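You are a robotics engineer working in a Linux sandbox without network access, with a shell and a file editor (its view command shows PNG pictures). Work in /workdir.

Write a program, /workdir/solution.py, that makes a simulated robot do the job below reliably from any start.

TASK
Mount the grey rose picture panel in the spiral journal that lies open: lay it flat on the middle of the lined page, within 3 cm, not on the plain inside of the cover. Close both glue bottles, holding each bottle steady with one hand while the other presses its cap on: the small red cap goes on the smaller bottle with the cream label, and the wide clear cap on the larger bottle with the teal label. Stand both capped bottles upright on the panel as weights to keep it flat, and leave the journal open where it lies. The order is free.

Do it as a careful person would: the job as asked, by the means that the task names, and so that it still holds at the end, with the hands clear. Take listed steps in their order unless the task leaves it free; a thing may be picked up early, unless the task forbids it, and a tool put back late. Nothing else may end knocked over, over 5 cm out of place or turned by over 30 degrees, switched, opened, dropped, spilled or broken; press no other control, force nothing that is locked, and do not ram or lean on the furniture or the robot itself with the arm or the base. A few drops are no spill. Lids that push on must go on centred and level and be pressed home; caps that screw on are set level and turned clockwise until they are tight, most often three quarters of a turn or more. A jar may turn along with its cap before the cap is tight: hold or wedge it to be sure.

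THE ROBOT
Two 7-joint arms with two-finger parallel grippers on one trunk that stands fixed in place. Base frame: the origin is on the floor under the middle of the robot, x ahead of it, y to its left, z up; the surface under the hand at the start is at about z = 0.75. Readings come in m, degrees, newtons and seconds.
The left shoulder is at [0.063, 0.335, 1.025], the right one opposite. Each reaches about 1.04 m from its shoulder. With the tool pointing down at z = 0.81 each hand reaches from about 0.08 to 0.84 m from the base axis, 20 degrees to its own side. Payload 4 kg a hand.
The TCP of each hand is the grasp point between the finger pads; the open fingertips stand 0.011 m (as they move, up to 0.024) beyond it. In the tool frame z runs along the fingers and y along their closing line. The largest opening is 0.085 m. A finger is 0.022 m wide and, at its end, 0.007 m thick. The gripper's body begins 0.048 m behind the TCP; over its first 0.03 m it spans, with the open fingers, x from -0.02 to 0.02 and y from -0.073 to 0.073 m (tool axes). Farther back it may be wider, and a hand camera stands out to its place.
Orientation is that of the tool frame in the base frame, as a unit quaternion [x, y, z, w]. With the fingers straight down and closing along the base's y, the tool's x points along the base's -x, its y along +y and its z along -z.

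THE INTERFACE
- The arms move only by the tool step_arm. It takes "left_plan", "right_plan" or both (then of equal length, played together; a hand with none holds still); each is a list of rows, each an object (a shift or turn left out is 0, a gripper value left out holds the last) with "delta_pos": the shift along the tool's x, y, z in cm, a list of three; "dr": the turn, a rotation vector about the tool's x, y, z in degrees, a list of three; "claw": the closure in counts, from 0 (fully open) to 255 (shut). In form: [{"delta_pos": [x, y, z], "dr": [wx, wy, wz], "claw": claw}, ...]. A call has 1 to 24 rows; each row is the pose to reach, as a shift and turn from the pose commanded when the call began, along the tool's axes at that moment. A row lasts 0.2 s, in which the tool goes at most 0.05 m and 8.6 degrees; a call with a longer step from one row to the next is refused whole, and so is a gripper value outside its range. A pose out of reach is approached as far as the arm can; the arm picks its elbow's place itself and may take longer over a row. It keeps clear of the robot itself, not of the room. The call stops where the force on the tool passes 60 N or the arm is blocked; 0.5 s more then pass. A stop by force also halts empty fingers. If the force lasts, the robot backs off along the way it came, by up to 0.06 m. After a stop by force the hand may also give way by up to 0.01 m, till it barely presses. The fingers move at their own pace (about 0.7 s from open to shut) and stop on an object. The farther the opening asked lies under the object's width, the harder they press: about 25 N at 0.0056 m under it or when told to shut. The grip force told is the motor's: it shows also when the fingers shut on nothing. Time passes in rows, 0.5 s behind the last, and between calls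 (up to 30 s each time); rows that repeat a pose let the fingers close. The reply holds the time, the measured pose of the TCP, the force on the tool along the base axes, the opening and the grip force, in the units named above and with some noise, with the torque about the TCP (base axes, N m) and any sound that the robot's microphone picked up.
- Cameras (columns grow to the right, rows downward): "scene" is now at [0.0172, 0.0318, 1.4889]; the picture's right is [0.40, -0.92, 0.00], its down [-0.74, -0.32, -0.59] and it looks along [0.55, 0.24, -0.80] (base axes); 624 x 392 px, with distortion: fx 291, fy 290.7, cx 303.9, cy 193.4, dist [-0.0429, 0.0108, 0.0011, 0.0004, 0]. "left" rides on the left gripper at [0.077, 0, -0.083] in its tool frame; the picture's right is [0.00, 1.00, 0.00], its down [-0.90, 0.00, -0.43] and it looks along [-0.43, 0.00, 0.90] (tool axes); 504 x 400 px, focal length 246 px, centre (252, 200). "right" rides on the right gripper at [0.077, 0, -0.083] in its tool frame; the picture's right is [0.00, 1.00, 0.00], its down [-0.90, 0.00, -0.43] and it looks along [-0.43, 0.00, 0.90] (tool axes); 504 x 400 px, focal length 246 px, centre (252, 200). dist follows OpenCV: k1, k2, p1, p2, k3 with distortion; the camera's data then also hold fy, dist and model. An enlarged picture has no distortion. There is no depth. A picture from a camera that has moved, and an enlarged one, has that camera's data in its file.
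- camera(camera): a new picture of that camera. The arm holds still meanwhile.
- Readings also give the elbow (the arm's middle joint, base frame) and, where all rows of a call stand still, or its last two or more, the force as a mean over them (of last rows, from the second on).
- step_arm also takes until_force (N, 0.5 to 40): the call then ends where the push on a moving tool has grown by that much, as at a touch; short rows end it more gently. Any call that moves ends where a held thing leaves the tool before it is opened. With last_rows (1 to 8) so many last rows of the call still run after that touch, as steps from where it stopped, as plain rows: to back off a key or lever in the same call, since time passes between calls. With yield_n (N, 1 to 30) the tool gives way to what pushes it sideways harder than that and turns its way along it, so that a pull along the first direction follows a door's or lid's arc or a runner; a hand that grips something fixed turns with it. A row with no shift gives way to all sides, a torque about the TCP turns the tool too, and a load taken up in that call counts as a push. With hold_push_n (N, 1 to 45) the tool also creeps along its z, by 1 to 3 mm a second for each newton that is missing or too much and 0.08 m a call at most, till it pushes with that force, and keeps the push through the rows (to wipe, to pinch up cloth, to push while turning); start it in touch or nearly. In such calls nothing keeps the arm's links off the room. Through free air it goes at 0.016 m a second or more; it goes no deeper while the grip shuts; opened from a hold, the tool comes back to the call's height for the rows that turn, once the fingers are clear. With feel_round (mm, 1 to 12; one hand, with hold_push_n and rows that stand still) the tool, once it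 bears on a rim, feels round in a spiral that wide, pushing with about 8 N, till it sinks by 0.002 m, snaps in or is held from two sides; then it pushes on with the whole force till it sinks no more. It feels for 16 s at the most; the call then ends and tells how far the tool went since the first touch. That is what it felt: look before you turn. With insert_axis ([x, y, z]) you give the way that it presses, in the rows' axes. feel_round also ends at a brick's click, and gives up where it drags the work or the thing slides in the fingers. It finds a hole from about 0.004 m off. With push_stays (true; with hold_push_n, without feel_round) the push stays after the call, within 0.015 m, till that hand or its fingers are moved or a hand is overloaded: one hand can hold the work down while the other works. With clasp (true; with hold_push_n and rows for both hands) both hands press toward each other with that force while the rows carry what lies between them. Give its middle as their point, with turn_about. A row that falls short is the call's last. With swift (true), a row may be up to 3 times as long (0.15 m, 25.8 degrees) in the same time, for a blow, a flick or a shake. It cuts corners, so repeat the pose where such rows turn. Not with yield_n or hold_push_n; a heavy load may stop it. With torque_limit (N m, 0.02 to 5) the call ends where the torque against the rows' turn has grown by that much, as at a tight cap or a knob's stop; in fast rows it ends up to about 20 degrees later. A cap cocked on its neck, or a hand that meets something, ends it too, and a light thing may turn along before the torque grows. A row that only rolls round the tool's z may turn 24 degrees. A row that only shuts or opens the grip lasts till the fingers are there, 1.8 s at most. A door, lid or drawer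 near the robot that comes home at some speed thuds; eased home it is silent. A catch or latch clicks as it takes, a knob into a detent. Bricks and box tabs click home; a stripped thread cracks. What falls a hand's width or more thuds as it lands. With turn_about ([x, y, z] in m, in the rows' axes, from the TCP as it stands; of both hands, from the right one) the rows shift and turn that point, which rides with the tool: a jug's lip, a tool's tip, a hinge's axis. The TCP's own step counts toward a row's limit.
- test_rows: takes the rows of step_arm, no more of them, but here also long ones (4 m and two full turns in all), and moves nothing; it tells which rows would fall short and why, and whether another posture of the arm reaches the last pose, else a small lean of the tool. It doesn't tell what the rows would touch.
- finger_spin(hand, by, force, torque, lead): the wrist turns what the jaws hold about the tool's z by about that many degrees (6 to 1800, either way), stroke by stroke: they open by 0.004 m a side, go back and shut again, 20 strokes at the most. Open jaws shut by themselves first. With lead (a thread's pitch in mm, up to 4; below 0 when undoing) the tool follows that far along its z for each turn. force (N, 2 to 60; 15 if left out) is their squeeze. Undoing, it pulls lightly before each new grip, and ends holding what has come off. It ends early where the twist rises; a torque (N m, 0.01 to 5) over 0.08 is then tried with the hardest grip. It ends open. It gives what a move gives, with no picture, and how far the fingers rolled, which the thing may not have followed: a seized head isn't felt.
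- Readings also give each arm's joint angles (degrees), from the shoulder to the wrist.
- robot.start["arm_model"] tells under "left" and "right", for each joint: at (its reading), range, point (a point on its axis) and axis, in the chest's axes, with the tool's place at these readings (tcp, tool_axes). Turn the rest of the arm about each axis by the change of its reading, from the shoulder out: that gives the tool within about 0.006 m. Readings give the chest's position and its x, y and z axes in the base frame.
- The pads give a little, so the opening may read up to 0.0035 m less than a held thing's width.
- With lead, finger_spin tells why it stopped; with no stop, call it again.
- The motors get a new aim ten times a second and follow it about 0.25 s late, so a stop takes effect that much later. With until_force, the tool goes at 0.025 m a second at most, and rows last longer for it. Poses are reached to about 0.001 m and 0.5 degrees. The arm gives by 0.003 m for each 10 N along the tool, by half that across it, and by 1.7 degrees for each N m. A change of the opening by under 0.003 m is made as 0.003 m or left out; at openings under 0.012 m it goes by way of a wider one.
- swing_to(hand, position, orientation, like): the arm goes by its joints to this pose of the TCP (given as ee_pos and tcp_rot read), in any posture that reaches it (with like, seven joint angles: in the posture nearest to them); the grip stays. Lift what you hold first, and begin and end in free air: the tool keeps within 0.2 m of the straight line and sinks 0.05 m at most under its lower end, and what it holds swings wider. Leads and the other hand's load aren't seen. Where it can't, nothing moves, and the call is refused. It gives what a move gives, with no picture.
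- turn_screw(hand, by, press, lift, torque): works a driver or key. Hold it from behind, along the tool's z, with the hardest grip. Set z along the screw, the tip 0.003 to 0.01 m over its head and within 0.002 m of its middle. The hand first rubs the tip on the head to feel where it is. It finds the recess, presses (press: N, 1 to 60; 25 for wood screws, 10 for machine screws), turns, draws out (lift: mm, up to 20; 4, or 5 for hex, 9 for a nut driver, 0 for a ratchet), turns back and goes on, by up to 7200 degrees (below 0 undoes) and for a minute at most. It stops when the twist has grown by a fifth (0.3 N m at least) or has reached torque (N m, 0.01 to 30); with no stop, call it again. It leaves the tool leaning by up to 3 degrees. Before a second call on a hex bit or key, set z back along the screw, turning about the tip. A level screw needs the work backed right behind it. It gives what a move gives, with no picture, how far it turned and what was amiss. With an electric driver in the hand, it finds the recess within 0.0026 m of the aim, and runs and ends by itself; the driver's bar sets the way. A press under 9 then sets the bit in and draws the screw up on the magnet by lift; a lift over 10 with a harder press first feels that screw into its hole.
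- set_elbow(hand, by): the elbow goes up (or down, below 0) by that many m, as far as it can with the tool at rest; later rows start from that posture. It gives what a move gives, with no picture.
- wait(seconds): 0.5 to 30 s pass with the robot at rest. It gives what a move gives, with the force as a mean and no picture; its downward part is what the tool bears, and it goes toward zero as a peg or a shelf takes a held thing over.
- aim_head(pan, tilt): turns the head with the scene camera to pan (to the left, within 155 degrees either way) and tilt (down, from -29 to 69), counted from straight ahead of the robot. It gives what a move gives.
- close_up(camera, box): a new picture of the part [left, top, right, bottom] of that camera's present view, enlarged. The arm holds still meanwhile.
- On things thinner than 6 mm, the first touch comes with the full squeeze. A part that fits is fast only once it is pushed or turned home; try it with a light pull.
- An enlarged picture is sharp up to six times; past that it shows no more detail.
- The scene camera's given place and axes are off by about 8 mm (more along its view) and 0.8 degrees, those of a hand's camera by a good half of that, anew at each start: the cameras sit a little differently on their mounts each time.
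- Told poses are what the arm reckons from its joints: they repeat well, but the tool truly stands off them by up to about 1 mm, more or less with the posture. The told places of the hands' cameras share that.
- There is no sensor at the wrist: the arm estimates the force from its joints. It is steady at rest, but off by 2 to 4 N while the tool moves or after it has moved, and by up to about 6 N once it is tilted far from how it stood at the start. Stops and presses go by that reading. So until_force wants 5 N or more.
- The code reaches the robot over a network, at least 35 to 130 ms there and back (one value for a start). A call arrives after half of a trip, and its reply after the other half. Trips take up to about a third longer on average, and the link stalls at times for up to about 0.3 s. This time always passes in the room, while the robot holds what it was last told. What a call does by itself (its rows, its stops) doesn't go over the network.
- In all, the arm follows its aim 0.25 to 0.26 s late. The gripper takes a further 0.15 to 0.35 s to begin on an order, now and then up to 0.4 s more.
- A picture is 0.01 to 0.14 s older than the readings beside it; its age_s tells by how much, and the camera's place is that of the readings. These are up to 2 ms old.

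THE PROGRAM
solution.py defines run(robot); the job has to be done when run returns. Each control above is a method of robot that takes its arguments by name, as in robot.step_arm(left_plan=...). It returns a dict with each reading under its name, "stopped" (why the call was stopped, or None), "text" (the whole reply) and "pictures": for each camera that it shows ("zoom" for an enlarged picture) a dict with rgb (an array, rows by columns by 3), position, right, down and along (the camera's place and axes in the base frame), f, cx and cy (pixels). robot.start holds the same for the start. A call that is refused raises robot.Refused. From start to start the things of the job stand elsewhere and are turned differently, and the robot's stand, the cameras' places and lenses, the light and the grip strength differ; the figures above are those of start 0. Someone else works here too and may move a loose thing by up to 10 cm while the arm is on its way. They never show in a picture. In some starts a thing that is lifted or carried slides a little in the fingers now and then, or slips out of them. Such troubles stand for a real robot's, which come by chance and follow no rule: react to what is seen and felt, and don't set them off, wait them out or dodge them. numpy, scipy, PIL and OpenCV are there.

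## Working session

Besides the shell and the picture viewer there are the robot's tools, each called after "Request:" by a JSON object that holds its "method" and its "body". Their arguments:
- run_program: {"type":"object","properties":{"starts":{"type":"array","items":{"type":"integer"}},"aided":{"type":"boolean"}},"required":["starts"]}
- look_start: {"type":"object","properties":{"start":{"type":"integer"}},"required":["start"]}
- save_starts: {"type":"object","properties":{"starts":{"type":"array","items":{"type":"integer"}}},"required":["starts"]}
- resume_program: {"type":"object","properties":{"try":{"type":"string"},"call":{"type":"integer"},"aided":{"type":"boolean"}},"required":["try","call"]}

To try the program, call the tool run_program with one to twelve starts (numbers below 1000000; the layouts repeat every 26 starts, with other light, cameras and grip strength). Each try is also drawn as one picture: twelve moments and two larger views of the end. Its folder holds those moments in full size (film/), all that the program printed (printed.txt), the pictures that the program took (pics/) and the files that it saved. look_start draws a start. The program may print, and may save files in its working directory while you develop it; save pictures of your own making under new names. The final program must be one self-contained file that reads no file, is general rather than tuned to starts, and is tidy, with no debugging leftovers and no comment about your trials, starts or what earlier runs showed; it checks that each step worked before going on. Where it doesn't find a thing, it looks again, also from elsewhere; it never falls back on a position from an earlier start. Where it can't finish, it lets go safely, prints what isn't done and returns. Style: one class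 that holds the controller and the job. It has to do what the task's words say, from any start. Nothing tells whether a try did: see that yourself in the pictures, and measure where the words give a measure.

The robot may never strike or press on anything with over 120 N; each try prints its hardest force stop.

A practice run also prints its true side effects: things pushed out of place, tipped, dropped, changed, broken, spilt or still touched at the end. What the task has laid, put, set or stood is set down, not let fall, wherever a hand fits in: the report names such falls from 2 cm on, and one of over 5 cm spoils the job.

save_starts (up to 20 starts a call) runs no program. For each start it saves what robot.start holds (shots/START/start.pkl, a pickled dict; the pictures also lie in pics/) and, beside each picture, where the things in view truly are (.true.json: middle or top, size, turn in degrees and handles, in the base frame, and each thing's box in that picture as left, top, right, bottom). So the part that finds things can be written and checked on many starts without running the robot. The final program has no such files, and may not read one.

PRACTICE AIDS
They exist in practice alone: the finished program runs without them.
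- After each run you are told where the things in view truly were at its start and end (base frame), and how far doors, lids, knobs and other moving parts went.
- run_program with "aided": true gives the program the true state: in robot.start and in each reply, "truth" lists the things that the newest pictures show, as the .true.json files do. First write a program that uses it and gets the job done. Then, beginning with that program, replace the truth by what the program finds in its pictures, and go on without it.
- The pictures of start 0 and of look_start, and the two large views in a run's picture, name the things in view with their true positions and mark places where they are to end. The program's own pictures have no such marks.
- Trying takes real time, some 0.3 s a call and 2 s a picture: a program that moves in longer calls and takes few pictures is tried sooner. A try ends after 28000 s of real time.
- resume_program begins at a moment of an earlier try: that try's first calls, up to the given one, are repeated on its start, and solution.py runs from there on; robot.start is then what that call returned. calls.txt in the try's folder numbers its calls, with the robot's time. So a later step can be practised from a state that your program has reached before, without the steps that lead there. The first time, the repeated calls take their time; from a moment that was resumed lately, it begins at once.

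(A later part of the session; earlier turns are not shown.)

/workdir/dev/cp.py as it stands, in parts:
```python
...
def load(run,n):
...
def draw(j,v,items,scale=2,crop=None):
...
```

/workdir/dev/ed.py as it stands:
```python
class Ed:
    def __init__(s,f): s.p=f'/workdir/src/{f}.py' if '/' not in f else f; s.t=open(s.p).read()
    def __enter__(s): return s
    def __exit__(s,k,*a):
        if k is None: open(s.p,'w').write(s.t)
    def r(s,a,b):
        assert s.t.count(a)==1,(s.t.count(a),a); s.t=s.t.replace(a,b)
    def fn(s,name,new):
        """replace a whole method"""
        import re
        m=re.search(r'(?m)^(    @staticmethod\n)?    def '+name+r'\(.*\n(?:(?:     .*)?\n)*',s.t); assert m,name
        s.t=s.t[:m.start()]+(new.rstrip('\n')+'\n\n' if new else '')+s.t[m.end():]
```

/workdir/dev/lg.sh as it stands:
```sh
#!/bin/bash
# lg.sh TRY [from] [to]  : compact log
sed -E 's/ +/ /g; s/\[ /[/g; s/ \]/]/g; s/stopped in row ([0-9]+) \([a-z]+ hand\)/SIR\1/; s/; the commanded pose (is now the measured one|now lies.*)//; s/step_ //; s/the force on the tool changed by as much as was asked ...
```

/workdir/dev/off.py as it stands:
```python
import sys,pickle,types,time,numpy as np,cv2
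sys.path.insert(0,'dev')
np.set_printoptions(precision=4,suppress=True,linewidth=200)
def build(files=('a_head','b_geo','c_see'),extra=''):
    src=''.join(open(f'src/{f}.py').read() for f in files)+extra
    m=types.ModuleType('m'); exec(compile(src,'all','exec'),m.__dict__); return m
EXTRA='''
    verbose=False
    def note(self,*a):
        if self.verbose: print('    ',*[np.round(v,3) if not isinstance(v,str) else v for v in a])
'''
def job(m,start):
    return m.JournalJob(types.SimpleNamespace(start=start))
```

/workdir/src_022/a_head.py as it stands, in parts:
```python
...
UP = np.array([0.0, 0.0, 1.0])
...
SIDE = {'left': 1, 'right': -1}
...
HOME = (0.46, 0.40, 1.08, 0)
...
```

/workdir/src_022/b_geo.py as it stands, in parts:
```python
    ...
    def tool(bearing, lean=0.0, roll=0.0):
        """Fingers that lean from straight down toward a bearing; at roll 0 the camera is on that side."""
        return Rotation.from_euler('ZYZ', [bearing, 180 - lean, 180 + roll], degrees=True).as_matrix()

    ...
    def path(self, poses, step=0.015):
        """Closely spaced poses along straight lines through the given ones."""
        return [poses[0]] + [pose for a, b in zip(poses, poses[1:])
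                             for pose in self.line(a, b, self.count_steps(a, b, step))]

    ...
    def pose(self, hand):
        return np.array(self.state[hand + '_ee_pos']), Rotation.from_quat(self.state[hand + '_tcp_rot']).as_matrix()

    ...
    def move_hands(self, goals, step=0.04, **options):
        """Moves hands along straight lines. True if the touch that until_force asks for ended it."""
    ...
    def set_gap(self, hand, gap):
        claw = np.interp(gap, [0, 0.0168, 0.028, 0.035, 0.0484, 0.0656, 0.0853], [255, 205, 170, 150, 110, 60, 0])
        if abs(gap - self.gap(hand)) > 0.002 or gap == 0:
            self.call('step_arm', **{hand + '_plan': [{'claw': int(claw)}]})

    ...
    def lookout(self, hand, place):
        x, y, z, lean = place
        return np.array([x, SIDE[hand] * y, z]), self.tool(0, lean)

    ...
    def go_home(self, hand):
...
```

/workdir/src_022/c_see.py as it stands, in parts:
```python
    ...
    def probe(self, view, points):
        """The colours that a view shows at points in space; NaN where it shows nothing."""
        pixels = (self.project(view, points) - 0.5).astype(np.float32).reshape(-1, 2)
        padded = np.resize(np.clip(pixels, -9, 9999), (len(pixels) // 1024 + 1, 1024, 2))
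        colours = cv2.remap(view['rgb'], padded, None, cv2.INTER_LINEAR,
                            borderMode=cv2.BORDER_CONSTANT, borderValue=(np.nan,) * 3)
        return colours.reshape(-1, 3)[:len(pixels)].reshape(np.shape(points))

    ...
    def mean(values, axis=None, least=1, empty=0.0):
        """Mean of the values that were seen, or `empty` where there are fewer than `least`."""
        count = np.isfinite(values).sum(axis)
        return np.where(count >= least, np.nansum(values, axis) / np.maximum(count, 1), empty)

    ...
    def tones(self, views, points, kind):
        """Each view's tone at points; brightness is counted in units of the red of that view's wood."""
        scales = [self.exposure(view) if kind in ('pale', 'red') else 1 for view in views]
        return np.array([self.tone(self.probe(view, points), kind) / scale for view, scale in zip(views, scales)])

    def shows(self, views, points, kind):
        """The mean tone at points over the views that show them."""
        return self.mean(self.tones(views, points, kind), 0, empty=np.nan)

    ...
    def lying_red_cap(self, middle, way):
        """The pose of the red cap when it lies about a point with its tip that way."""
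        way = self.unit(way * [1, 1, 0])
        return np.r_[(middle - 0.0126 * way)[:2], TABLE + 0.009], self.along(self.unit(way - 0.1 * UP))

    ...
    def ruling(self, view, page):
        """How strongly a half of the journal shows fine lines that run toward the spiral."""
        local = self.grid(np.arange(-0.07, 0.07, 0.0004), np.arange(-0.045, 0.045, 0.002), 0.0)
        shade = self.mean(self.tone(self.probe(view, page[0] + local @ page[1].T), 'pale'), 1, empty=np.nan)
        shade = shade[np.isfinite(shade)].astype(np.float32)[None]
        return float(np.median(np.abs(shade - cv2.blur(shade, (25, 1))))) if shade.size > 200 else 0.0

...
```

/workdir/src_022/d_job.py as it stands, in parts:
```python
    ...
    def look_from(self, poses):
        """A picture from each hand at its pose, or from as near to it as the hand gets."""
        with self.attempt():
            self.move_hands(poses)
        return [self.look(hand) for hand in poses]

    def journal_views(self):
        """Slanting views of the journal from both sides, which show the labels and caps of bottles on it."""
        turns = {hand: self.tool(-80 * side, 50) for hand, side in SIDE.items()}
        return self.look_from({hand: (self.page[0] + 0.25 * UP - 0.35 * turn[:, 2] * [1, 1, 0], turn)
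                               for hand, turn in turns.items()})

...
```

View /workdir/v/a.png

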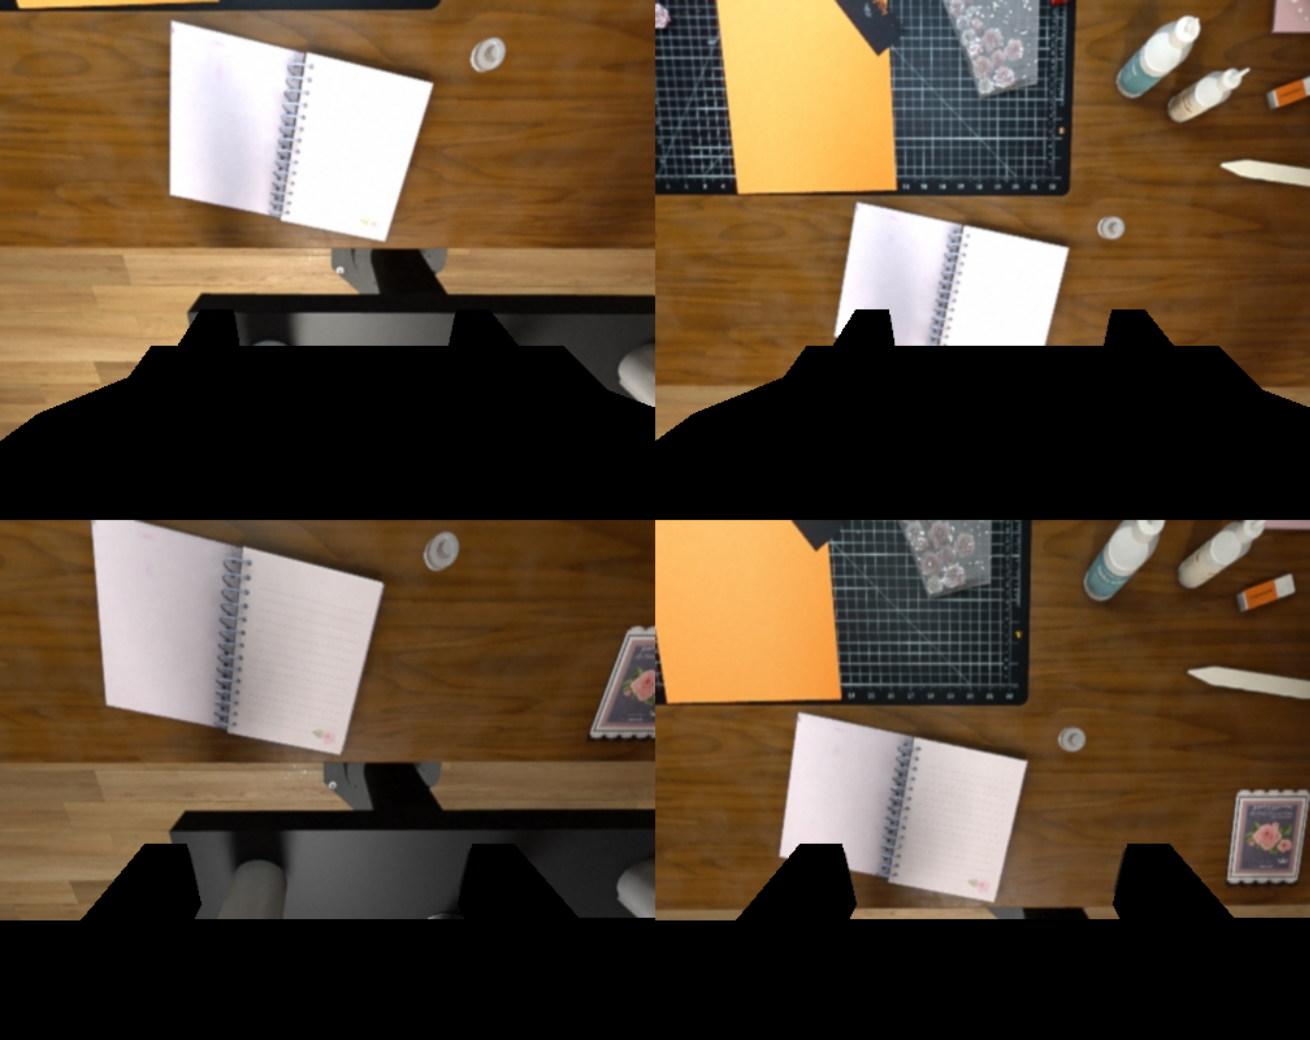

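```bash
cd /workdir; python3 - <<'E'
import sys; sys.path.insert(0,'dev')
from ed import Ed
with Ed('c_see') as e:
    e.r('''        """The lined page's pose: that half of the open journal's white oblong which shows ruling."""''',
        '''        """The lined page's pose: that half of the open journal's white oblong which shows ruling.

        Where glare hides the ruling it is the right half, since a front cover opens to the left.
        """''')
    e.r("ruling = [max(self.ruling(view, half) for view in views) for half in halves]",
        "ruling = [max(self.ruling(view, half) for view in views) + 0.3 * half[1][1, 1] for half in halves]")
E
grep -n "checkpoint trouble\|sight\|] grip\|] again\|] closer\|] survey" runs/024_start14/log.txt | sed -n '12,60p' | cut -c1-200
```

```text
168:[116 t180] again clear cap [ 1.475 -0.556  0.   ] 1.0
171:[118 t182] again clear cap [-0.154  0.343  0.   ] 1.0
174:[120 t185] grip clear cap 12.8 [ 0.241  0.362 41.901]
219:[157 t240] closer 0.985 0.49
222:[158 t246] survey [0.41  0.25  0.766] tacky bottle [0.448 0.266 0.767] paper bottle [0.57 0.06 0.75] red cap [0.811 0.186 0.759] panel [0.413 0.25  0.767]
230:[164 t254] again red cap [ 1.136  1.123 -0.   ] 0.99
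233:[166 t256] again red cap [-0.18 -0.03 -0.  ] 0.995
238:[170 t261] grip red cap 12.5 [-13.786   0.042  15.019]
247:[178 t272] again red cap [ 0.04  -0.164 -0.   ] 0.922
260:[189 t296] again paper bottle [ 0.215  0.763 -0.   ] 0.725
263:[191 t298] again paper bottle [ 0.012  0.257 -0.   ] 0.676
266:[193 t301] grip paper bottle 33.6 [-51.902  -0.914  21.479]
279:[203 t313] again paper bottle [-0.  -0.7 -0. ] 0.754
282:[205 t314] again paper bottle [0.311 0.491 0.   ] 0.701
285:[207 t317] grip paper bottle 33.6 [-50.152  -0.194  21.552]
292:[212 t324] again red cap [-0.442  0.208 -0.   ] 0.68
295:[214 t325] again red cap [-0.191  0.373 -0.   ] 0.688
300:[218 t331] grip red cap 12.8 [-15.364  -0.56   19.287]
307:[225 t341] sight -0.334 0.106
326:[225 t341] == checkpoint trouble
361:[256 t393] closer 0.782 0.286
364:[257 t398] survey [0.41  0.25  0.766] tacky bottle [0.449 0.255 0.767] paper bottle [0.614 0.005 0.75 ] red cap [0.686 0.119 0.759] panel [0.413 0.25  0.767]
373:[263 t409] again paper bottle [ 0.538  1.353 -0.   ] 0.725
376:[265 t411] again paper bottle [ 0.304  0.329 -0.   ] 0.674
379:[267 t414] grip paper bottle 33.6 [-49.869  -0.335  22.014]
392:[277 t425] again paper bottle [ 0.716  1.099 -0.   ] 0.93
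395:[279 t426] again paper bottle [-0.034  0.418  0.   ] 0.774
398:[281 t429] grip paper bottle 33.6 [-50.545   0.539  21.655]
405:[286 t435] again red cap [ 0.667 -0.522 -0.   ] 0.621
408:[288 t436] again red cap [ 0.296  0.091 -0.   ] 0.649
413:[292 t441] grip red cap 12.0 [-16.411  -0.372  17.226]
420:[299 t453] sight 0.599 -0.021
439:[299 t453] == checkpoint trouble
474:[330 t502] closer 0.738 0.353
477:[331 t507] survey [0.41  0.25  0.766] tacky bottle [0.45  0.255 0.767] paper bottle [0.583 0.056 0.75 ] red cap [0.694 0.124 0.759] panel [0.413 0.25  0.767]
486:[337 t518] again paper bottle [ 0.319  0.569 -0.   ] 0.731
489:[339 t520] again paper bottle [ 0.164  0.749 -0.   ] 0.657
492:[341 t524] grip paper bottle 33.6 [-50.334   0.456  20.766]
507:[353 t538] again paper bottle [-0.55  -0.275 -0.   ] 0.766
510:[355 t540] again paper bottle [0.026 0.46  0.   ] 0.676
513:[357 t543] grip paper bottle 33.6 [-50.959   0.117  21.416]
520:[362 t550] again red cap [ 0.822 -0.269 -0.   ] 0.578
523:[364 t552] again red cap [-0.01  -0.185 -0.   ] 0.572
528:[368 t557] grip red cap 12.0 [-15.584   0.414  17.032]
534:[374 t566] sight 0.818 0.833
565:[387 t588] == checkpoint trouble
604:[416 t628] survey [0.411 0.251 0.766] tacky bottle [0.449 0.266 0.767] panel [0.414 0.251 0.767]
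616:[416 t628] == checkpoint trouble
649:[439 t657] survey [0.411 0.251 0.766] tacky bottle [0.448 0.266 0.767] panel [0.414 0.25  0.767]
```

```bash
cd /workdir; dev/lg.sh 024_start14 166 228 190 | grep -v "^ " | grep -v "way \|checkpoint again" | awk 'NR<=14 || NR>=32'; ls runs/024_start14/pics | sed -n '60,100p' | grep png | tr '\n' ' '
```

```text
[166 t256] again red cap [-0.18 -0.03 -0.] 0.995
[167 t257] left [0.812 0.183 0.783] q [-172 -88 -86 22 -123 94 90] F [1.0, -2.1, -0.7] gap 0.0269 
[168 t258] left [0.812 0.182 0.783] q [-172 -88 -86 22 -123 94 90] F [0.9, -2.2, -0.7] gap 0.0189 
[169 t260] left [0.812 0.183 0.779] q [-172 -88 -86 22 -123 94 90] F [0.7, -1.7, -0.7] gap 0.0189 SIR4: touch
[170 t261] left [0.812 0.183 0.779] q [-172 -88 -86 22 -123 94 90] F [1.4, -1.8, -0.4] gap 0.0125 
[170 t261] grip red cap 12.5 [-13.786 0.042 15.019]
[171 t262] left [0.813 0.182 0.797] q [-172 -86 -86 21 -122 95 89] F [1.7, -1.3, -1.9] gap 0.0125 H[0 0 -2]/96 
[173 t265] left [0.679 0.099 0.796] q [-148 -83 -94 63 -109 105 117] F [1.8, -2.7, -0.6] gap 0.0125 H[0 0 -1]/96 
[174 t267] elbow [0.407 0.157 1.189] [-155.8 -66.4 -133.3 63.3 -74.6 80.3 118.5]
[175 t269] left [0.679 0.099 0.777] q [-156 -68 -134 64 -76 79 120] F [-1.1, -1.9, 0.1] gap 0.0125 H[0 1 -1]/96 SIR8: touch
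[176 t271] left [0.679 0.099 0.777] q [-156 -68 -134 64 -76 79 120] F [-1.0, -2.0, -0.3] gap 0.0248 
[177 t272] left [0.679 0.134 0.838] q [-158 -63 -131 63 -73 85 119] F [0.3, -2.3, -0.5] gap 0.0248 
[178 t272] again red cap [0.04 -0.164 -0.] 0.922
[180 t274] left [0.679 0.135 0.953] q [-159 -56 -129 55 -68 94 109] F [1.9, -1.4, -1.3] gap 0.0248 
[197 t307] right [0.615 0.005 0.806] q [-16 72 -37 100 78 -33 -3] F [1.6, -1.5, 0.0] gap 0.0336 H[1 0 1]/0 SIR12: touch
[197 t307] down paper bottle [-0.295 0.323 -0.124]
[198 t308] right [0.615 0.004 0.806] q [-16 72 -37 100 79 -33 -3] F [1.7, -0.9, -1.0] gap 0.0461 
[199 t310] right [0.592 -0.057 0.83] q [-24 67 -36 107 86 -36 -7] F [1.3, -0.6, -0.7] gap 0.0461 
[200 t312] right [0.592 -0.058 0.829] q [-24 67 -36 107 86 -36 -7] F [2.7, -1.0, -0.7] gap 0.0621 
[202 t313] right [0.582 -0.084 0.84] q [-27 65 -35 109 89 -38 -9] F [1.2, 0.1, -2.9] gap 0.0621 
[203 t313] again paper bottle [-0. -0.7 -0.] 0.754
[204 t314] right [0.601 -0.031 0.818] q [-20 69 -36 104 83 -35 -6] F [0.3, -2.5, -3.1] gap 0.0621 
[205 t314] again paper bottle [0.311 0.491 0.] 0.701
[206 t315] right [0.615 0.004 0.805] q [-16 72 -37 100 80 -34 -4] F [0.1, -2.5, -1.2] gap 0.0621 
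[207 t317] right [0.615 0.004 0.804] q [-16 72 -37 100 79 -34 -4] F [0.0, -2.9, -1.0] gap 0.0336 
[207 t317] grip paper bottle 33.6 [-50.152 -0.194 21.552]
[207 t317] == checkpoint held
[208 t318] left [0.46 0.4 1.08] q [-12 13 -3 85 0 82 10] F [0.5, -2.4, -0.9] gap 0.0264 
[210 t322] left [0.679 0.081 0.955] q [20 61 -19 25 20 97 63] F [-0.1, -0.5, -1.7] gap 0.0264 
[211 t324] left [0.68 0.079 0.878] q [18 62 -19 38 20 84 60] F [2.1, -0.4, 0.3] gap 0.0264 
[212 t324] again red cap [-0.442 0.208 -0.] 0.68
[213 t325] left [0.679 0.085 0.819] q [17 64 -18 44 20 76 59] F [1.8, -2.0, -0.5] gap 0.0264 
[214 t325] again red cap [-0.191 0.373 -0.] 0.688
[215 t327] left [0.678 0.087 0.778] q [17 66 -18 47 21 71 58] F [2.0, -0.8, 1.6] gap 0.0264 
[216 t328] left [0.678 0.087 0.778] q [17 66 -18 47 21 71 58] F [1.9, -0.8, 1.4] gap 0.0184 
[217 t329] left [0.678 0.087 0.775] q [17 66 -18 47 21 71 58] F [1.7, -1.5, 1.0] gap 0.0184 SIR4: touch
[218 t331] left [0.678 0.087 0.775] q [17 66 -18 47 21 71 58] F [1.4, -1.8, 0.4] gap 0.0128 
[218 t331] grip red cap 12.8 [-15.364 -0.56 19.287]
[219 t332] left [0.679 0.087 0.793] q [17 65 -18 46 20 73 58] F [1.1, -1.0, 0.1] gap 0.0125 H[-1 -1 0]/100 
[221 t335] left [0.622 0.067 0.845] q [-21 60 -49 88 -4 29 72] F [1.4, -2.3, -1.8] gap 0.0125 H[0 -1 0]/52 
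[222 t337] left [0.566 0.047 0.897] q [-26 98 -76 62 -6 74 107] F [1.7, -1.4, 2.6] gap 0.0125 H[-2 1 1]/5 
[223 t340] elbow [0.459 0.447 1.09] [-15.4 81.6 -34.4 62.5 -47.5 86.8 130.8]
[224 t341] left [0.622 0.025 0.897] q [-9 88 -35 43 -48 93 121] F [1.9, -1.7, 4.2] gap 0.0088 H[1 6 -9]/5 
[225 t341] sight -0.334 0.106
[225 t341] on.py", line 179, in attempt
<run_path>.Trouble: the red cap has shifted in the fingers

[225 t341] == checkpoint trouble
[226 t343] left [0.622 0.025 0.947] q [-10 82 -36 46 -49 92 118] F [1.8, -1.5, 2.9] gap 0.0088 H[2 7 -10]/5 
[228 t347] left [0.679 0.086 0.947] q [24 58 6 30 -1 93 68] F [0.5, -0.3, -1.5] gap 0.0088 H[0 10 7]/100 
178_left.png 179_right.png 181_left.png 182_right.png 184_left.png 185_right.png 186_zoom.png 194_zoom.png 196_zoom.png 210_zoom.png 222_zoom.png 224_zoom.png 237_zoom.png 239_zoom.png 247_zoom.png 249_zoom.png 261_zoom.png 283_left.png 284_right.png 286_left.png 287_right.png 
```

```bash
cd /workdir; dev/lg.sh 024_start14 292 300 190 | grep -v "^ " | grep -v "way \|checkpoint again"; dev/lg.sh 024_start14 368 416 170 | grep -v "^ " | grep -v "way \|checkpoint again" | grep -v "left \[0.[346][680] 0.\|right \[0.[346][680] -0.[12]" 
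```

```text
[292 t441] left [0.684 0.101 0.775] q [15 68 -22 44 24 74 69] F [1.5, -0.2, -0.5] gap 0.012 
[292 t441] grip red cap 12.0 [-16.411 -0.372 17.226]
[293 t443] left [0.684 0.102 0.793] q [15 67 -22 43 24 76 69] F [0.6, -0.8, -2.4] gap 0.012 H[0 1 -2]/98 
[295 t446] left [0.642 0.128 0.846] q [-20 69 -48 63 0 64 96] F [1.6, -3.0, 0.2] gap 0.012 H[-1 -1 -2]/50 
[296 t448] left [0.528 0.085 0.9] q [-40 94 -68 85 -16 56 118] F [0.8, -2.8, 2.6] gap 0.012 H[-1 -2 0]/3 
[297 t450] elbow [0.416 0.535 1.115] [-29. 78.2 -40. 85.6 -48.1 70.6 142.4]
[298 t453] left [0.586 0.076 0.898] q [-24 81 -39 72 -48 76 135] F [1.3, -2.9, 2.3] gap 0.0104 H[0 1 -6]/10 
[299 t453] sight 0.599 -0.021
[299 t453] on.py", line 179, in attempt
<run_path>.Trouble: the red cap has shifted in the fingers

[299 t453] == checkpoint trouble
[300 t454] left [0.586 0.075 0.948] q [-25 76 -41 74 -50 76 132] F [1.0, -1.1, 0.4] gap 0.0104 H[0 2 -6]/10 
[368 t557] left [0.69 0.108 0.775] q [10 68 -33 48 36 72 72] F [1.9, -1.3, 0.3] gap 0.012 
[368 t557] grip red cap 12.0 [-15.584 0.414 17.032]
[369 t558] left [0.69 0.108 0.793] q [10 67 -33 47 36 74 73] F [2.1, -1.0, -1.1] gap 0.012 H[1 1 -2]/98 
[371 t562] left [0.565 0.029 0.898] q [-24 98 -76 62 -6 72 108] F [1.5, -3.3, 2.1] gap 0.012 H[0 -2 0]/4 
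[372 t564] elbow [0.461 0.442 1.088] [-14.6 81.9 -36.4 63.1 -47. 84.1 131.]
[373 t566] left [0.62 0.007 0.898] q [-8 87 -37 44 -47 90 122] F [0.9, -2.5, 1.0] gap 0.012 H[0 -2 -1]/4 
[374 t566] sight 0.818 0.833
[375 t567] left [0.621 0.008 0.879] q [-8 89 -36 42 -47 91 122] F [1.5, -2.3, 3.7] gap 0.012 H[0 -3 0]/4 
[376 t570] left [0.622 0.009 0.858] q [-7 92 -36 40 -46 92 122] F [1.6, -2.4, 2.5] gap 0.012 H[0 -2 0]/4 heard: snap | SIR8: touch
[376 t570] touch [0.398 1.383 93.222]
[377 t572] left [0.622 0.009 0.858] q [-7 92 -36 39 -46 92 122] F [1.2, -1.8, 3.4] gap 0.012 H[-1 -2 0]/3 SIR10: touch
[377 t572] press [0.569 1.475 93.217] [1.2 -1.8 3.4]
[378 t573] left [0.621 0.009 0.857] q [-7 92 -36 40 -46 92 122] F [1.8, -1.8, 3.5] gap 0.0243 
[379 t575] left [0.645 0.074 0.856] q [-10 96 -36 26 -45 102 117] F [0.2, -1.7, 3.5] gap 0.0243 
[381 t576] left [0.645 0.074 1.004] q [-13 80 -39 38 -47 98 110] F [2.0, -3.0, 1.2] gap 0.0243 
[382 t579] elbow [0.462 0.428 1.1] [-12.8 80.3 -38.3 38.3 -47.7 98.7 110.2]
[383 t583] left [0.458 0.399 1.081] q [-14 13 -4 86 1 82 9] F [0.3, -2.1, -1.3] gap 0.0243 
[384 t584] left [0.458 0.399 1.081] q [-13 13 -4 85 1 82 9] F [1.9, -1.1, -2.0] gap 0.0851 
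[384 t584] == checkpoint capped
[385 t586] right [0.614 -0.012 0.853] q [-20 66 -40 103 83 -31 -9] F [1.3, -1.0, -2.1] gap 0.0336 H[0 0 0]/0 
[387 t588] right [0.561 0.043 0.856] q [-10 63 -37 114 51 -39 15] F [0.7, -2.6, 0.0] gap 0.0112 H[-9 -11 -50]/11 heard: pop | SIR6: the held thing left the tool
[387 t588] ^^^^^^^^^^^^^^
<run_path>.Trouble: the paper bottle slipped in the fingers

[387 t588] == checkpoint trouble
[388 t589] right [0.562 0.043 0.856] q [-10 64 -37 114 51 -40 16] F [0.4, -3.0, 1.7] gap 0.0112 H[-9 -11 -50]/11 SIR4: touch
[389 t591] right [0.562 0.043 0.855] q [-10 63 -37 114 51 -39 15] F [0.1, -2.6, 0.6] gap 0.024 
[390 t593] right [0.535 -0.017 0.878] q [-20 59 -38 122 58 -40 13] F [1.2, -2.9, -2.0] gap 0.024 
[392 t595] right [0.535 -0.017 1.024] q [-32 43 -58 119 72 -24 -16] F [-0.3, -2.3, -1.4] gap 0.024 
[393 t601] swing right [0.459 -0.4 1.08] q [-9 13 1 86 0 82 10] F [-0.1, -2.3, 0.1] gap 0.024 
[394 t603] right [0.46 -0.4 1.08] q [-9 13 1 86 0 82 10] F [-0.1, -2.3, 0.1] gap 0.0851 
[395 t606] left [0.364 0.514 1.016] q [-78 37 -32 88 -20 92 131] F [0.4, -2.2, -0.9] gap 0.0851 
[395 t606] right [0.362 -0.015 1.015] q [-10 10 -31 128 -71 39 117] F [0.8, -3.0, -0.2] gap 0.0851 
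[398 t610] left [0.379 0.222 1.092] q [-98 -24 -84 93 -24 90 15] F [0.8, -1.6, -1.0] gap 0.0851 
[398 t610] right [0.381 -0.22 1.09] q [-11 5 -33 94 3 82 -22] F [-1.4, 0.3, -0.2] gap 0.0851 
[404 t615] left [0.599 0.22 1.09] q [-114 -31 -96 92 -43 56 24] F [0.7, -0.7, -1.9] gap 0.0851 
[404 t615] right [0.6 -0.221 1.091] q [-8 14 -31 92 25 47 -33] F [-2.6, 0.4, 0.1] gap 0.0851 
[406 t615] == checkpoint survey
[406 t615] page 0.787 [0.129 2.426] 0.996
[406 t615] on journal tacky bottle 0.708
[406 t615] on journal paper bottle 0.0
[406 t615] paper bottle [0.978 -0.083 0.75] 0.777 0.652 0.02 0.864 False
[406 t615] paper bottle [0.582 -0.2 0.75] 0.699 0.505 0.0 0.0 False
[406 t615] paper bottle [0.588 -0.164 0.75] 0.473 0.339 0.0 0.0 False
[406 t615] paper bottle [0.786 -0.131 0.75] 0.344 0.369 0.0 0.392 True
[407 t619] left [0.62 0.14 1.041] q [-121 -42 -104 78 -46 68 14] F [1.1, -1.8, -1.7] gap 0.0851 
[407 t619] right [0.62 -0.14 1.039] q [5 28 -29 79 28 59 -40] F [-1.9, 0.3, -0.6] gap 0.0851 
[410 t622] right [0.461 -0.15 1.02] q [0 17 -35 96 17 63 -40] F [-2.3, -1.0, 1.4] gap 0.0851 
[413 t623] left [0.55 0.34 1.049] q [-134 -29 -102 92 -40 68 38] F [1.0, -1.7, -1.9] gap 0.0851 
[413 t623] right [0.55 -0.341 1.05] q [-26 16 -32 93 11 56 -8] F [-1.0, -0.7, 0.8] gap 0.0851 
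[415 t623] == checkpoint survey
[415 t623] page 0.791 [0.129 3.102] 0.987
[415 t623] on journal paper bottle 0.028
[415 t623] paper bottle [0.978 -0.083 0.75] 0.777 0.652 0.02 0.864 False
[415 t623] paper bottle [0.891 0.295 0.75] 0.328 0.491 0.0 0.032 True
[415 t623] paper bottle [0.87 0.328 0.75] 0.322 0.454 0.032 0.466 False
[415 t623] paper bottle [0.786 -0.122 0.75] 0.309 0.315 0.0 0.184 False
[416 t628] right [0.46 -0.399 1.08] q [-32 15 -30 85 7 82 3] F [-1.1, -0.8, 1.2] gap 0.0851 
[416 t628] survey [0.411 0.251 0.766] tacky bottle [0.449 0.266 0.767] panel [0.414 0.251 0.767]
[416 t628] == checkpoint step
[416 t628] Traceback (most recent call last):
<run_path>.Trouble: not all things were found

[416 t628] == checkpoint trouble
```

```bash
cd /workdir; cat > /tmp/p4.py <<'E'
import sys; sys.path.insert(0,'dev')
from cp import *
m,j,V,T=load('024_start14',406)
print({k:(t['centre'],t.get('tilt')) for k,t in T.items() if 'cap' in k or 'bottle' in k})
p=(np.array([0.546,0.028,0.75]),np.eye(3))
print(j.tones(V,p[0]+0.55*0.113*m.UP,'pale').round(2))
ims=[cv2.resize(draw(j,v,[('paper bottle',p,(0,0,255))],1),None,fx=0.75,fy=0.75) for v in V]
cv2.imwrite('v/a.png',np.vstack([np.hstack(ims[:4]),np.hstack(ims[4:8])]))
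E
python3 /tmp/p4.py
```

```text
{'paper glue bottle': ([0.546, 0.028, 0.806], 0), 'tacky glue bottle': ([0.449, 0.262, 0.832], 0), 'clear glue cap': ([0.449, 0.262, 0.887], 0), 'red nozzle cap': ([0.545, 0.028, 0.858], 0)}
[1.82 1.58  nan 1.53 1.68 1.61  nan 1.93]
```

View /workdir/v/a.png

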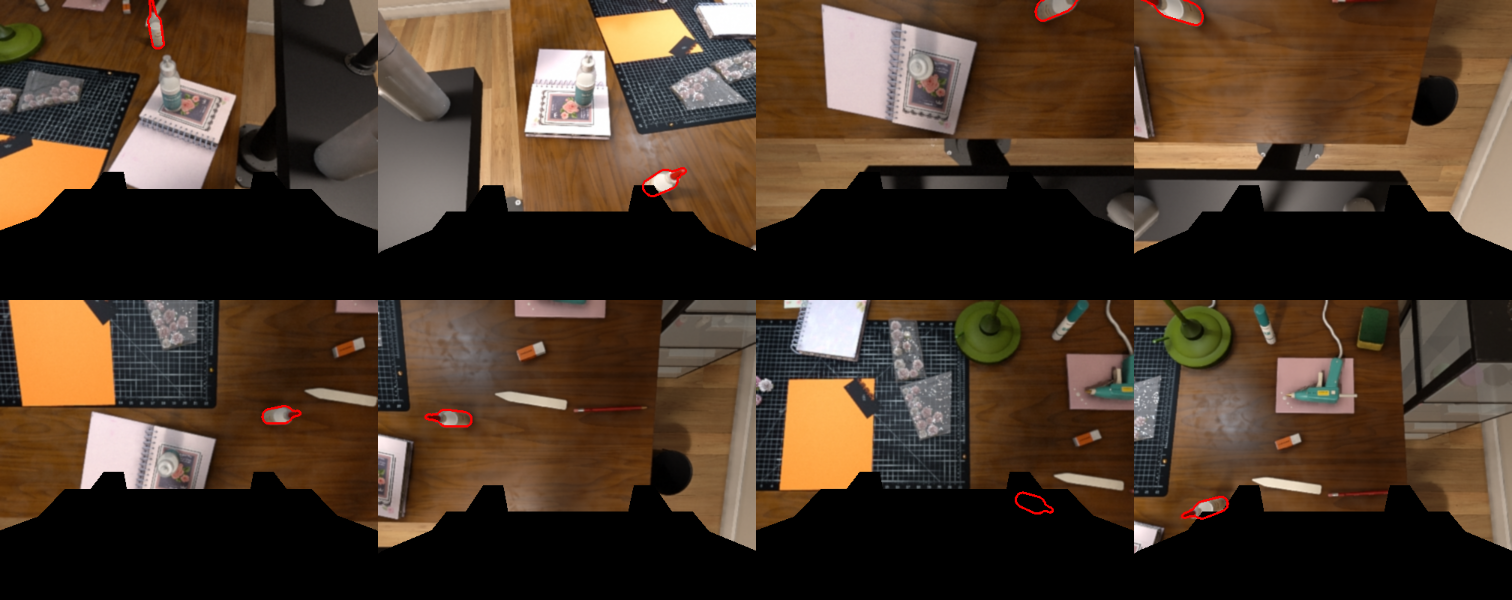

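```bash
cd /workdir; python3 - <<'E'
import sys; sys.path.insert(0,'dev')
from ed import Ed
with Ed('c_see') as e:
    e.r("""        for share in (0.55, 0.78):
            feet = feet[np.fmin.reduce(self.tones(views, feet + share * top * UP, 'pale')) > 0.45]
""","""        for share in (0.55, 0.7):
            feet = feet[self.shows(views, feet + share * top * UP, 'pale') > 0.5]
        feet = feet[self.shows(views, feet + 0.75 * top * UP, 'wood') < 0.2]
""")
    e.r("""filled = self.share_over(self.tones(views, pose[0] + body, 'pale'), 0.45) > 0.88""","""filled = self.mean(self.tones(views, pose[0] + body, 'wood'), empty=1.0) < 0.12""")
    e.r("""    @staticmethod
    def share_over(values, least):
        \"\"\"The share of the values seen that lie over a limit.\"\"\"
        return np.sum(values > least) / max(np.isfinite(values).sum(), 1)

""","")
    e.r("""        return self.share_over(np.array(tones), 0.04)
""","""        return float(self.mean(np.where(np.isnan(tones), np.nan, np.array(tones) > 0.04)))
""")
E
(python3 dev/t_survey.py 022,024 'paper bottle,tacky bottle' > /tmp/ts.txt 2>&1 &); grep -n "checkpoint trouble" runs/024_start23/log.txt | head -2; dev/lg.sh 024_start23 150 175 230 | grep -v "^ "| grep -v "bottle \[" | tail -22; grep -B12 -m1 "Trouble: no clear" runs/024_start23/log.txt | cut -c1-150
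```

```text
245:[162 t244] == checkpoint trouble
299:[191 t273] == checkpoint trouble
[155 t242] == checkpoint step
[156 t244] left [0.46 0.399 1.078] q [-144 -27 -103 85 -27 89 40] F [0.6, -0.8, 0.9] gap 0.026 
[157 t244] way left 3 left hand would fall short: row 2 (row 2: joint 1 at its end (1 is at the shoulder); short by 0.018 m and 0.0 degrees; another posture of the arm reaches the last pose)
[158 t244] way left 4 left hand would fall short: row 3 (row 3: joint 1 at its end (1 is at the shoulder); short by 0.011 m and 0.0 degrees; another posture of the arm reaches the last pose)
[159 t244] way left 3 left hand would fall short: row 2 (row 2: joint 1 at its end (1 is at the shoulder); short by 0.012 m and 0.0 degrees; another posture of the arm reaches the last pose)
[160 t244] way left 4 left hand would fall short: row 3 (row 3: joint 1 at its end (1 is at the shoulder); short by 0.012 m and 0.0 degrees; another posture of the arm reaches the last pose)
[161 t244] way left 3 left hand would fall short: row 2 (row 2: joint 1 at its end (1 is at the shoulder); short by 0.011 m and 0.0 degrees; another posture of the arm reaches the last pose)
[162 t244] way left 4 left hand would fall short: row 3 (row 3: joint 1 at its end (1 is at the shoulder); short by 0.011 m and 0.0 degrees; another posture of the arm reaches the last pose)
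[162 t244] ~~~~~~~~~~~~~~~~~~~~~~~~~~~~~~~~~~~~~~~~~~~~~~~~~^^^^^^
<run_path>.Trouble: no clear way for the left hand

[162 t244] == checkpoint trouble
[163 t252] swing left [0.46 0.4 1.08] q [-13 13 -4 85 1 82 9] F [-2.0, -1.4, 1.0] gap 0.026 
[164 t254] left [0.46 0.4 1.08] q [-13 13 -4 85 1 82 9] F [-1.9, -1.4, 1.1] gap 0.0848 
[165 t257] left [0.366 0.517 1.016] q [-76 37 -30 88 -21 92 132] F [1.3, 0.6, 0.7] gap 0.0848 
[165 t257] right [0.366 -0.011 1.017] q [-30 16 -58 126 -64 30 110] F [-0.1, 1.2, 2.9] gap 0.0852 
[168 t261] left [0.38 0.221 1.09] q [-98 -22 -88 93 -22 88 11] F [-1.2, -1.1, 0.7] gap 0.0848 
[168 t261] right [0.382 -0.22 1.089] q [-28 8 -54 93 6 82 -26] F [0.2, 0.4, -0.7] gap 0.0852 
[171 t264] left [0.48 0.219 1.089] q [-100 -23 -89 95 -28 69 13] F [-0.6, 1.8, -0.4] gap 0.0848 
[171 t264] right [0.479 -0.221 1.091] q [-26 9 -51 95 16 64 -29] F [-0.7, 0.1, 0.9] gap 0.0852 
[174 t266] left [0.6 0.22 1.091] q [-114 -29 -100 92 -39 53 21] F [-0.2, -0.1, -0.4] gap 0.0848 
[174 t266] right [0.6 -0.22 1.089] q [-18 17 -45 92 33 49 -39] F [-0.1, -0.2, 1.3] gap 0.0852 
    ~~~~~~~~~~~~~~^^^^^
  File "solution.py", line 1267, in shift_cap
    self.take_cap(cap, self.shifting_grasp)
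    ~~~~~~~~~~~~~^^^^^^^^^^^^^^^^^^^^^^^^^^
  File "solution.py", line 1248, in take_cap
    self.reach_for('left', cap, choose)
    ~~~~~~~~~~~~~~^^^^^^^^^^^^^^^^^^^^^
  File "solution.py", line 1015, in reach_for
    self.travel(hand, self.backed(grasp, 0.1))
    ~~~~~~~~~~~^^^^^^^^^^^^^^^^^^^^^^^^^^^^^^^
  File "solution.py", line 398, in travel
    raise Trouble(f'no clear way for the {hand} hand')
<run_path>.Trouble: no clear way for the left hand
```

```bash
cd /workdir; python3 - <<'E'
import sys; sys.path.insert(0,'dev')
from ed import Ed
with Ed('d_job') as e:
    e.fn('journal_views','''    def journal_views(self):
        """Slanting views of the journal from both sides, which show the labels and caps of bottles on it."""
        turns = {'left': self.tool(-50, 45), 'right': self.tool(80, 50)}
        views = self.look_from({hand: (self.page[0] + 0.25 * UP - 0.35 * turn[:, 2] * [1, 1, 0], turn)
                                for hand, turn in turns.items()})
        self.hands_home()
        return views
''')
    e.r("""        for hand in SIDE:
            self.go_home(hand)
        views, found""","""        self.hands_home()
        views, found""")
    e.r("""        self.move_hands({hand: self.lookout(hand, HOME) for hand in SIDE})
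        if not found:""","""        self.move_hands({hand: self.lookout(hand, HOME) for hand in SIDE})
        self.hands_home()
        if not found:""")
with Ed('b_geo') as e:
    e.r("""        self.set_gap(hand, 0.0853)
""","""        self.set_gap(hand, 0.0853)

    def hands_home(self):
        for hand in SIDE:
            self.go_home(hand)
""")
E
grep "checkpoint trouble\|again red\|] red\|] closer\|] survey\|grip red" runs/024_start24/log.txt | cut -c1-250 | tail -24
```

```text
[83 t126] survey [0.416 0.299 0.766] tacky bottle [0.81 0.09 0.75] paper bottle [0.591 0.111 0.75 ] clear cap [0.521 0.149 0.75 ] red cap [ 0.573 -0.206  0.759] panel [0.421 0.3   0.767]
[156 t236] red [0.825 0.205] -0.1 0.556 [0.817 0.227] -0.1 0.505 [0.816 0.219] 1.0 0.372 [0.811 0.209] -0.1 0.552 [0.808 0.234] -0.1 0.56 [0.803 0.219] 1.0 0.232 [ 0.572 -0.232] -0.1 0.716 [ 0.574 -0.208] -0.1 0.879 [ 0.573 -0.214] 1.0 0.786 [0.822 0
[157 t236] closer 0.312 0.338
[158 t242] survey [0.414 0.298 0.766] tacky bottle [0.457 0.312 0.767] paper bottle [0.59  0.109 0.75 ] red cap [ 0.574 -0.208  0.759] panel [0.419 0.299 0.767]
[163 t249] again red cap [-3.111 -0.611 -0.   ] 0.433
[164 t249] red
[164 t249] == checkpoint trouble
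[181 t275] red [0.825 0.205] -0.1 0.529 [0.819 0.226] -0.1 0.47 [0.815 0.22 ] 1.0 0.375 [0.812 0.208] -0.1 0.509 [0.808 0.234] -0.1 0.56 [0.803 0.219] 1.0 0.223 [ 0.573 -0.207] -0.1 0.893 [ 0.572 -0.232] -0.1 0.768 [ 0.573 -0.214] 1.0 0.822 [0.823 0.
[182 t275] closer 0.261 0.311
[183 t280] survey [0.414 0.3   0.766] tacky bottle [0.459 0.314 0.767] paper bottle [0.59  0.109 0.75 ] red cap [ 0.573 -0.207  0.759] panel [0.419 0.301 0.767]
[188 t286] again red cap [-3.963 -2.713 -0.   ] 0.372
[189 t286] red
[189 t286] == checkpoint trouble
[206 t309] red [0.825 0.204] -0.1 0.53 [0.818 0.227] -0.1 0.491 [0.815 0.22 ] 1.0 0.387 [0.812 0.208] -0.1 0.523 [0.808 0.234] -0.1 0.559 [0.803 0.219] 1.0 0.226 [0.821 0.21 ] -0.1 0.581 [0.816 0.236] -0.1 0.48 [0.815 0.225] 1.0 0.401 [0.812 0.21 ] -
[207 t309] closer 0.495 0.93
[208 t314] survey [0.413 0.3   0.766] tacky bottle [0.458 0.311 0.767] paper bottle [0.59  0.109 0.75 ] red cap [0.816 0.237 0.759] panel [0.418 0.301 0.767]
[213 t320] again red cap [-4.52  -1.368 -0.   ] 0.844
[215 t322] again red cap [ 0.049  0.598 -0.   ] 0.846
[219 t326] grip red cap 12.1 [-13.461  -0.842  15.769]
[226 t336] again red cap [-0.004  1.381 -0.   ] 0.783
[260 t385] again red cap [-0.16  -0.428 -0.   ] 0.67
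[262 t387] again red cap [ 0.368  0.422 -0.   ] 0.676
[266 t392] grip red cap 12.1 [-14.923   0.136  20.001]
[305 t454] survey [0.414 0.3   0.766] tacky bottle [0.457 0.307 0.767] paper bottle [0.383 0.292 0.767] panel [0.419 0.301 0.767]
```

```bash
cd /workdir; cat /tmp/ts.txt; cat > /tmp/p4.py <<'E'
import sys; sys.path.insert(0,'dev')
from cp import *
m,j,V,T=load('024_start24',156)
rows=[]
for mid,way in (((0.573,-0.219),(0,-1)),((0.814,0.224),(0.22,-1))):
    p=j.lying_red_cap(np.array([*mid,0.758]),np.array([*way,0.]))
    ims=[draw(j,v,[('red cap',p,(0,255,0))],6,200) for v in V if np.isfinite(j.probe(v,p[0][None])).all()]
    ims=(ims+[np.zeros_like(ims[0])]*6)[:6]
    rows.append(np.hstack(ims))
cv2.imwrite('v/a.png',np.vstack(rows))
E
python3 /tmp/p4.py
```

```text
(no output)
```

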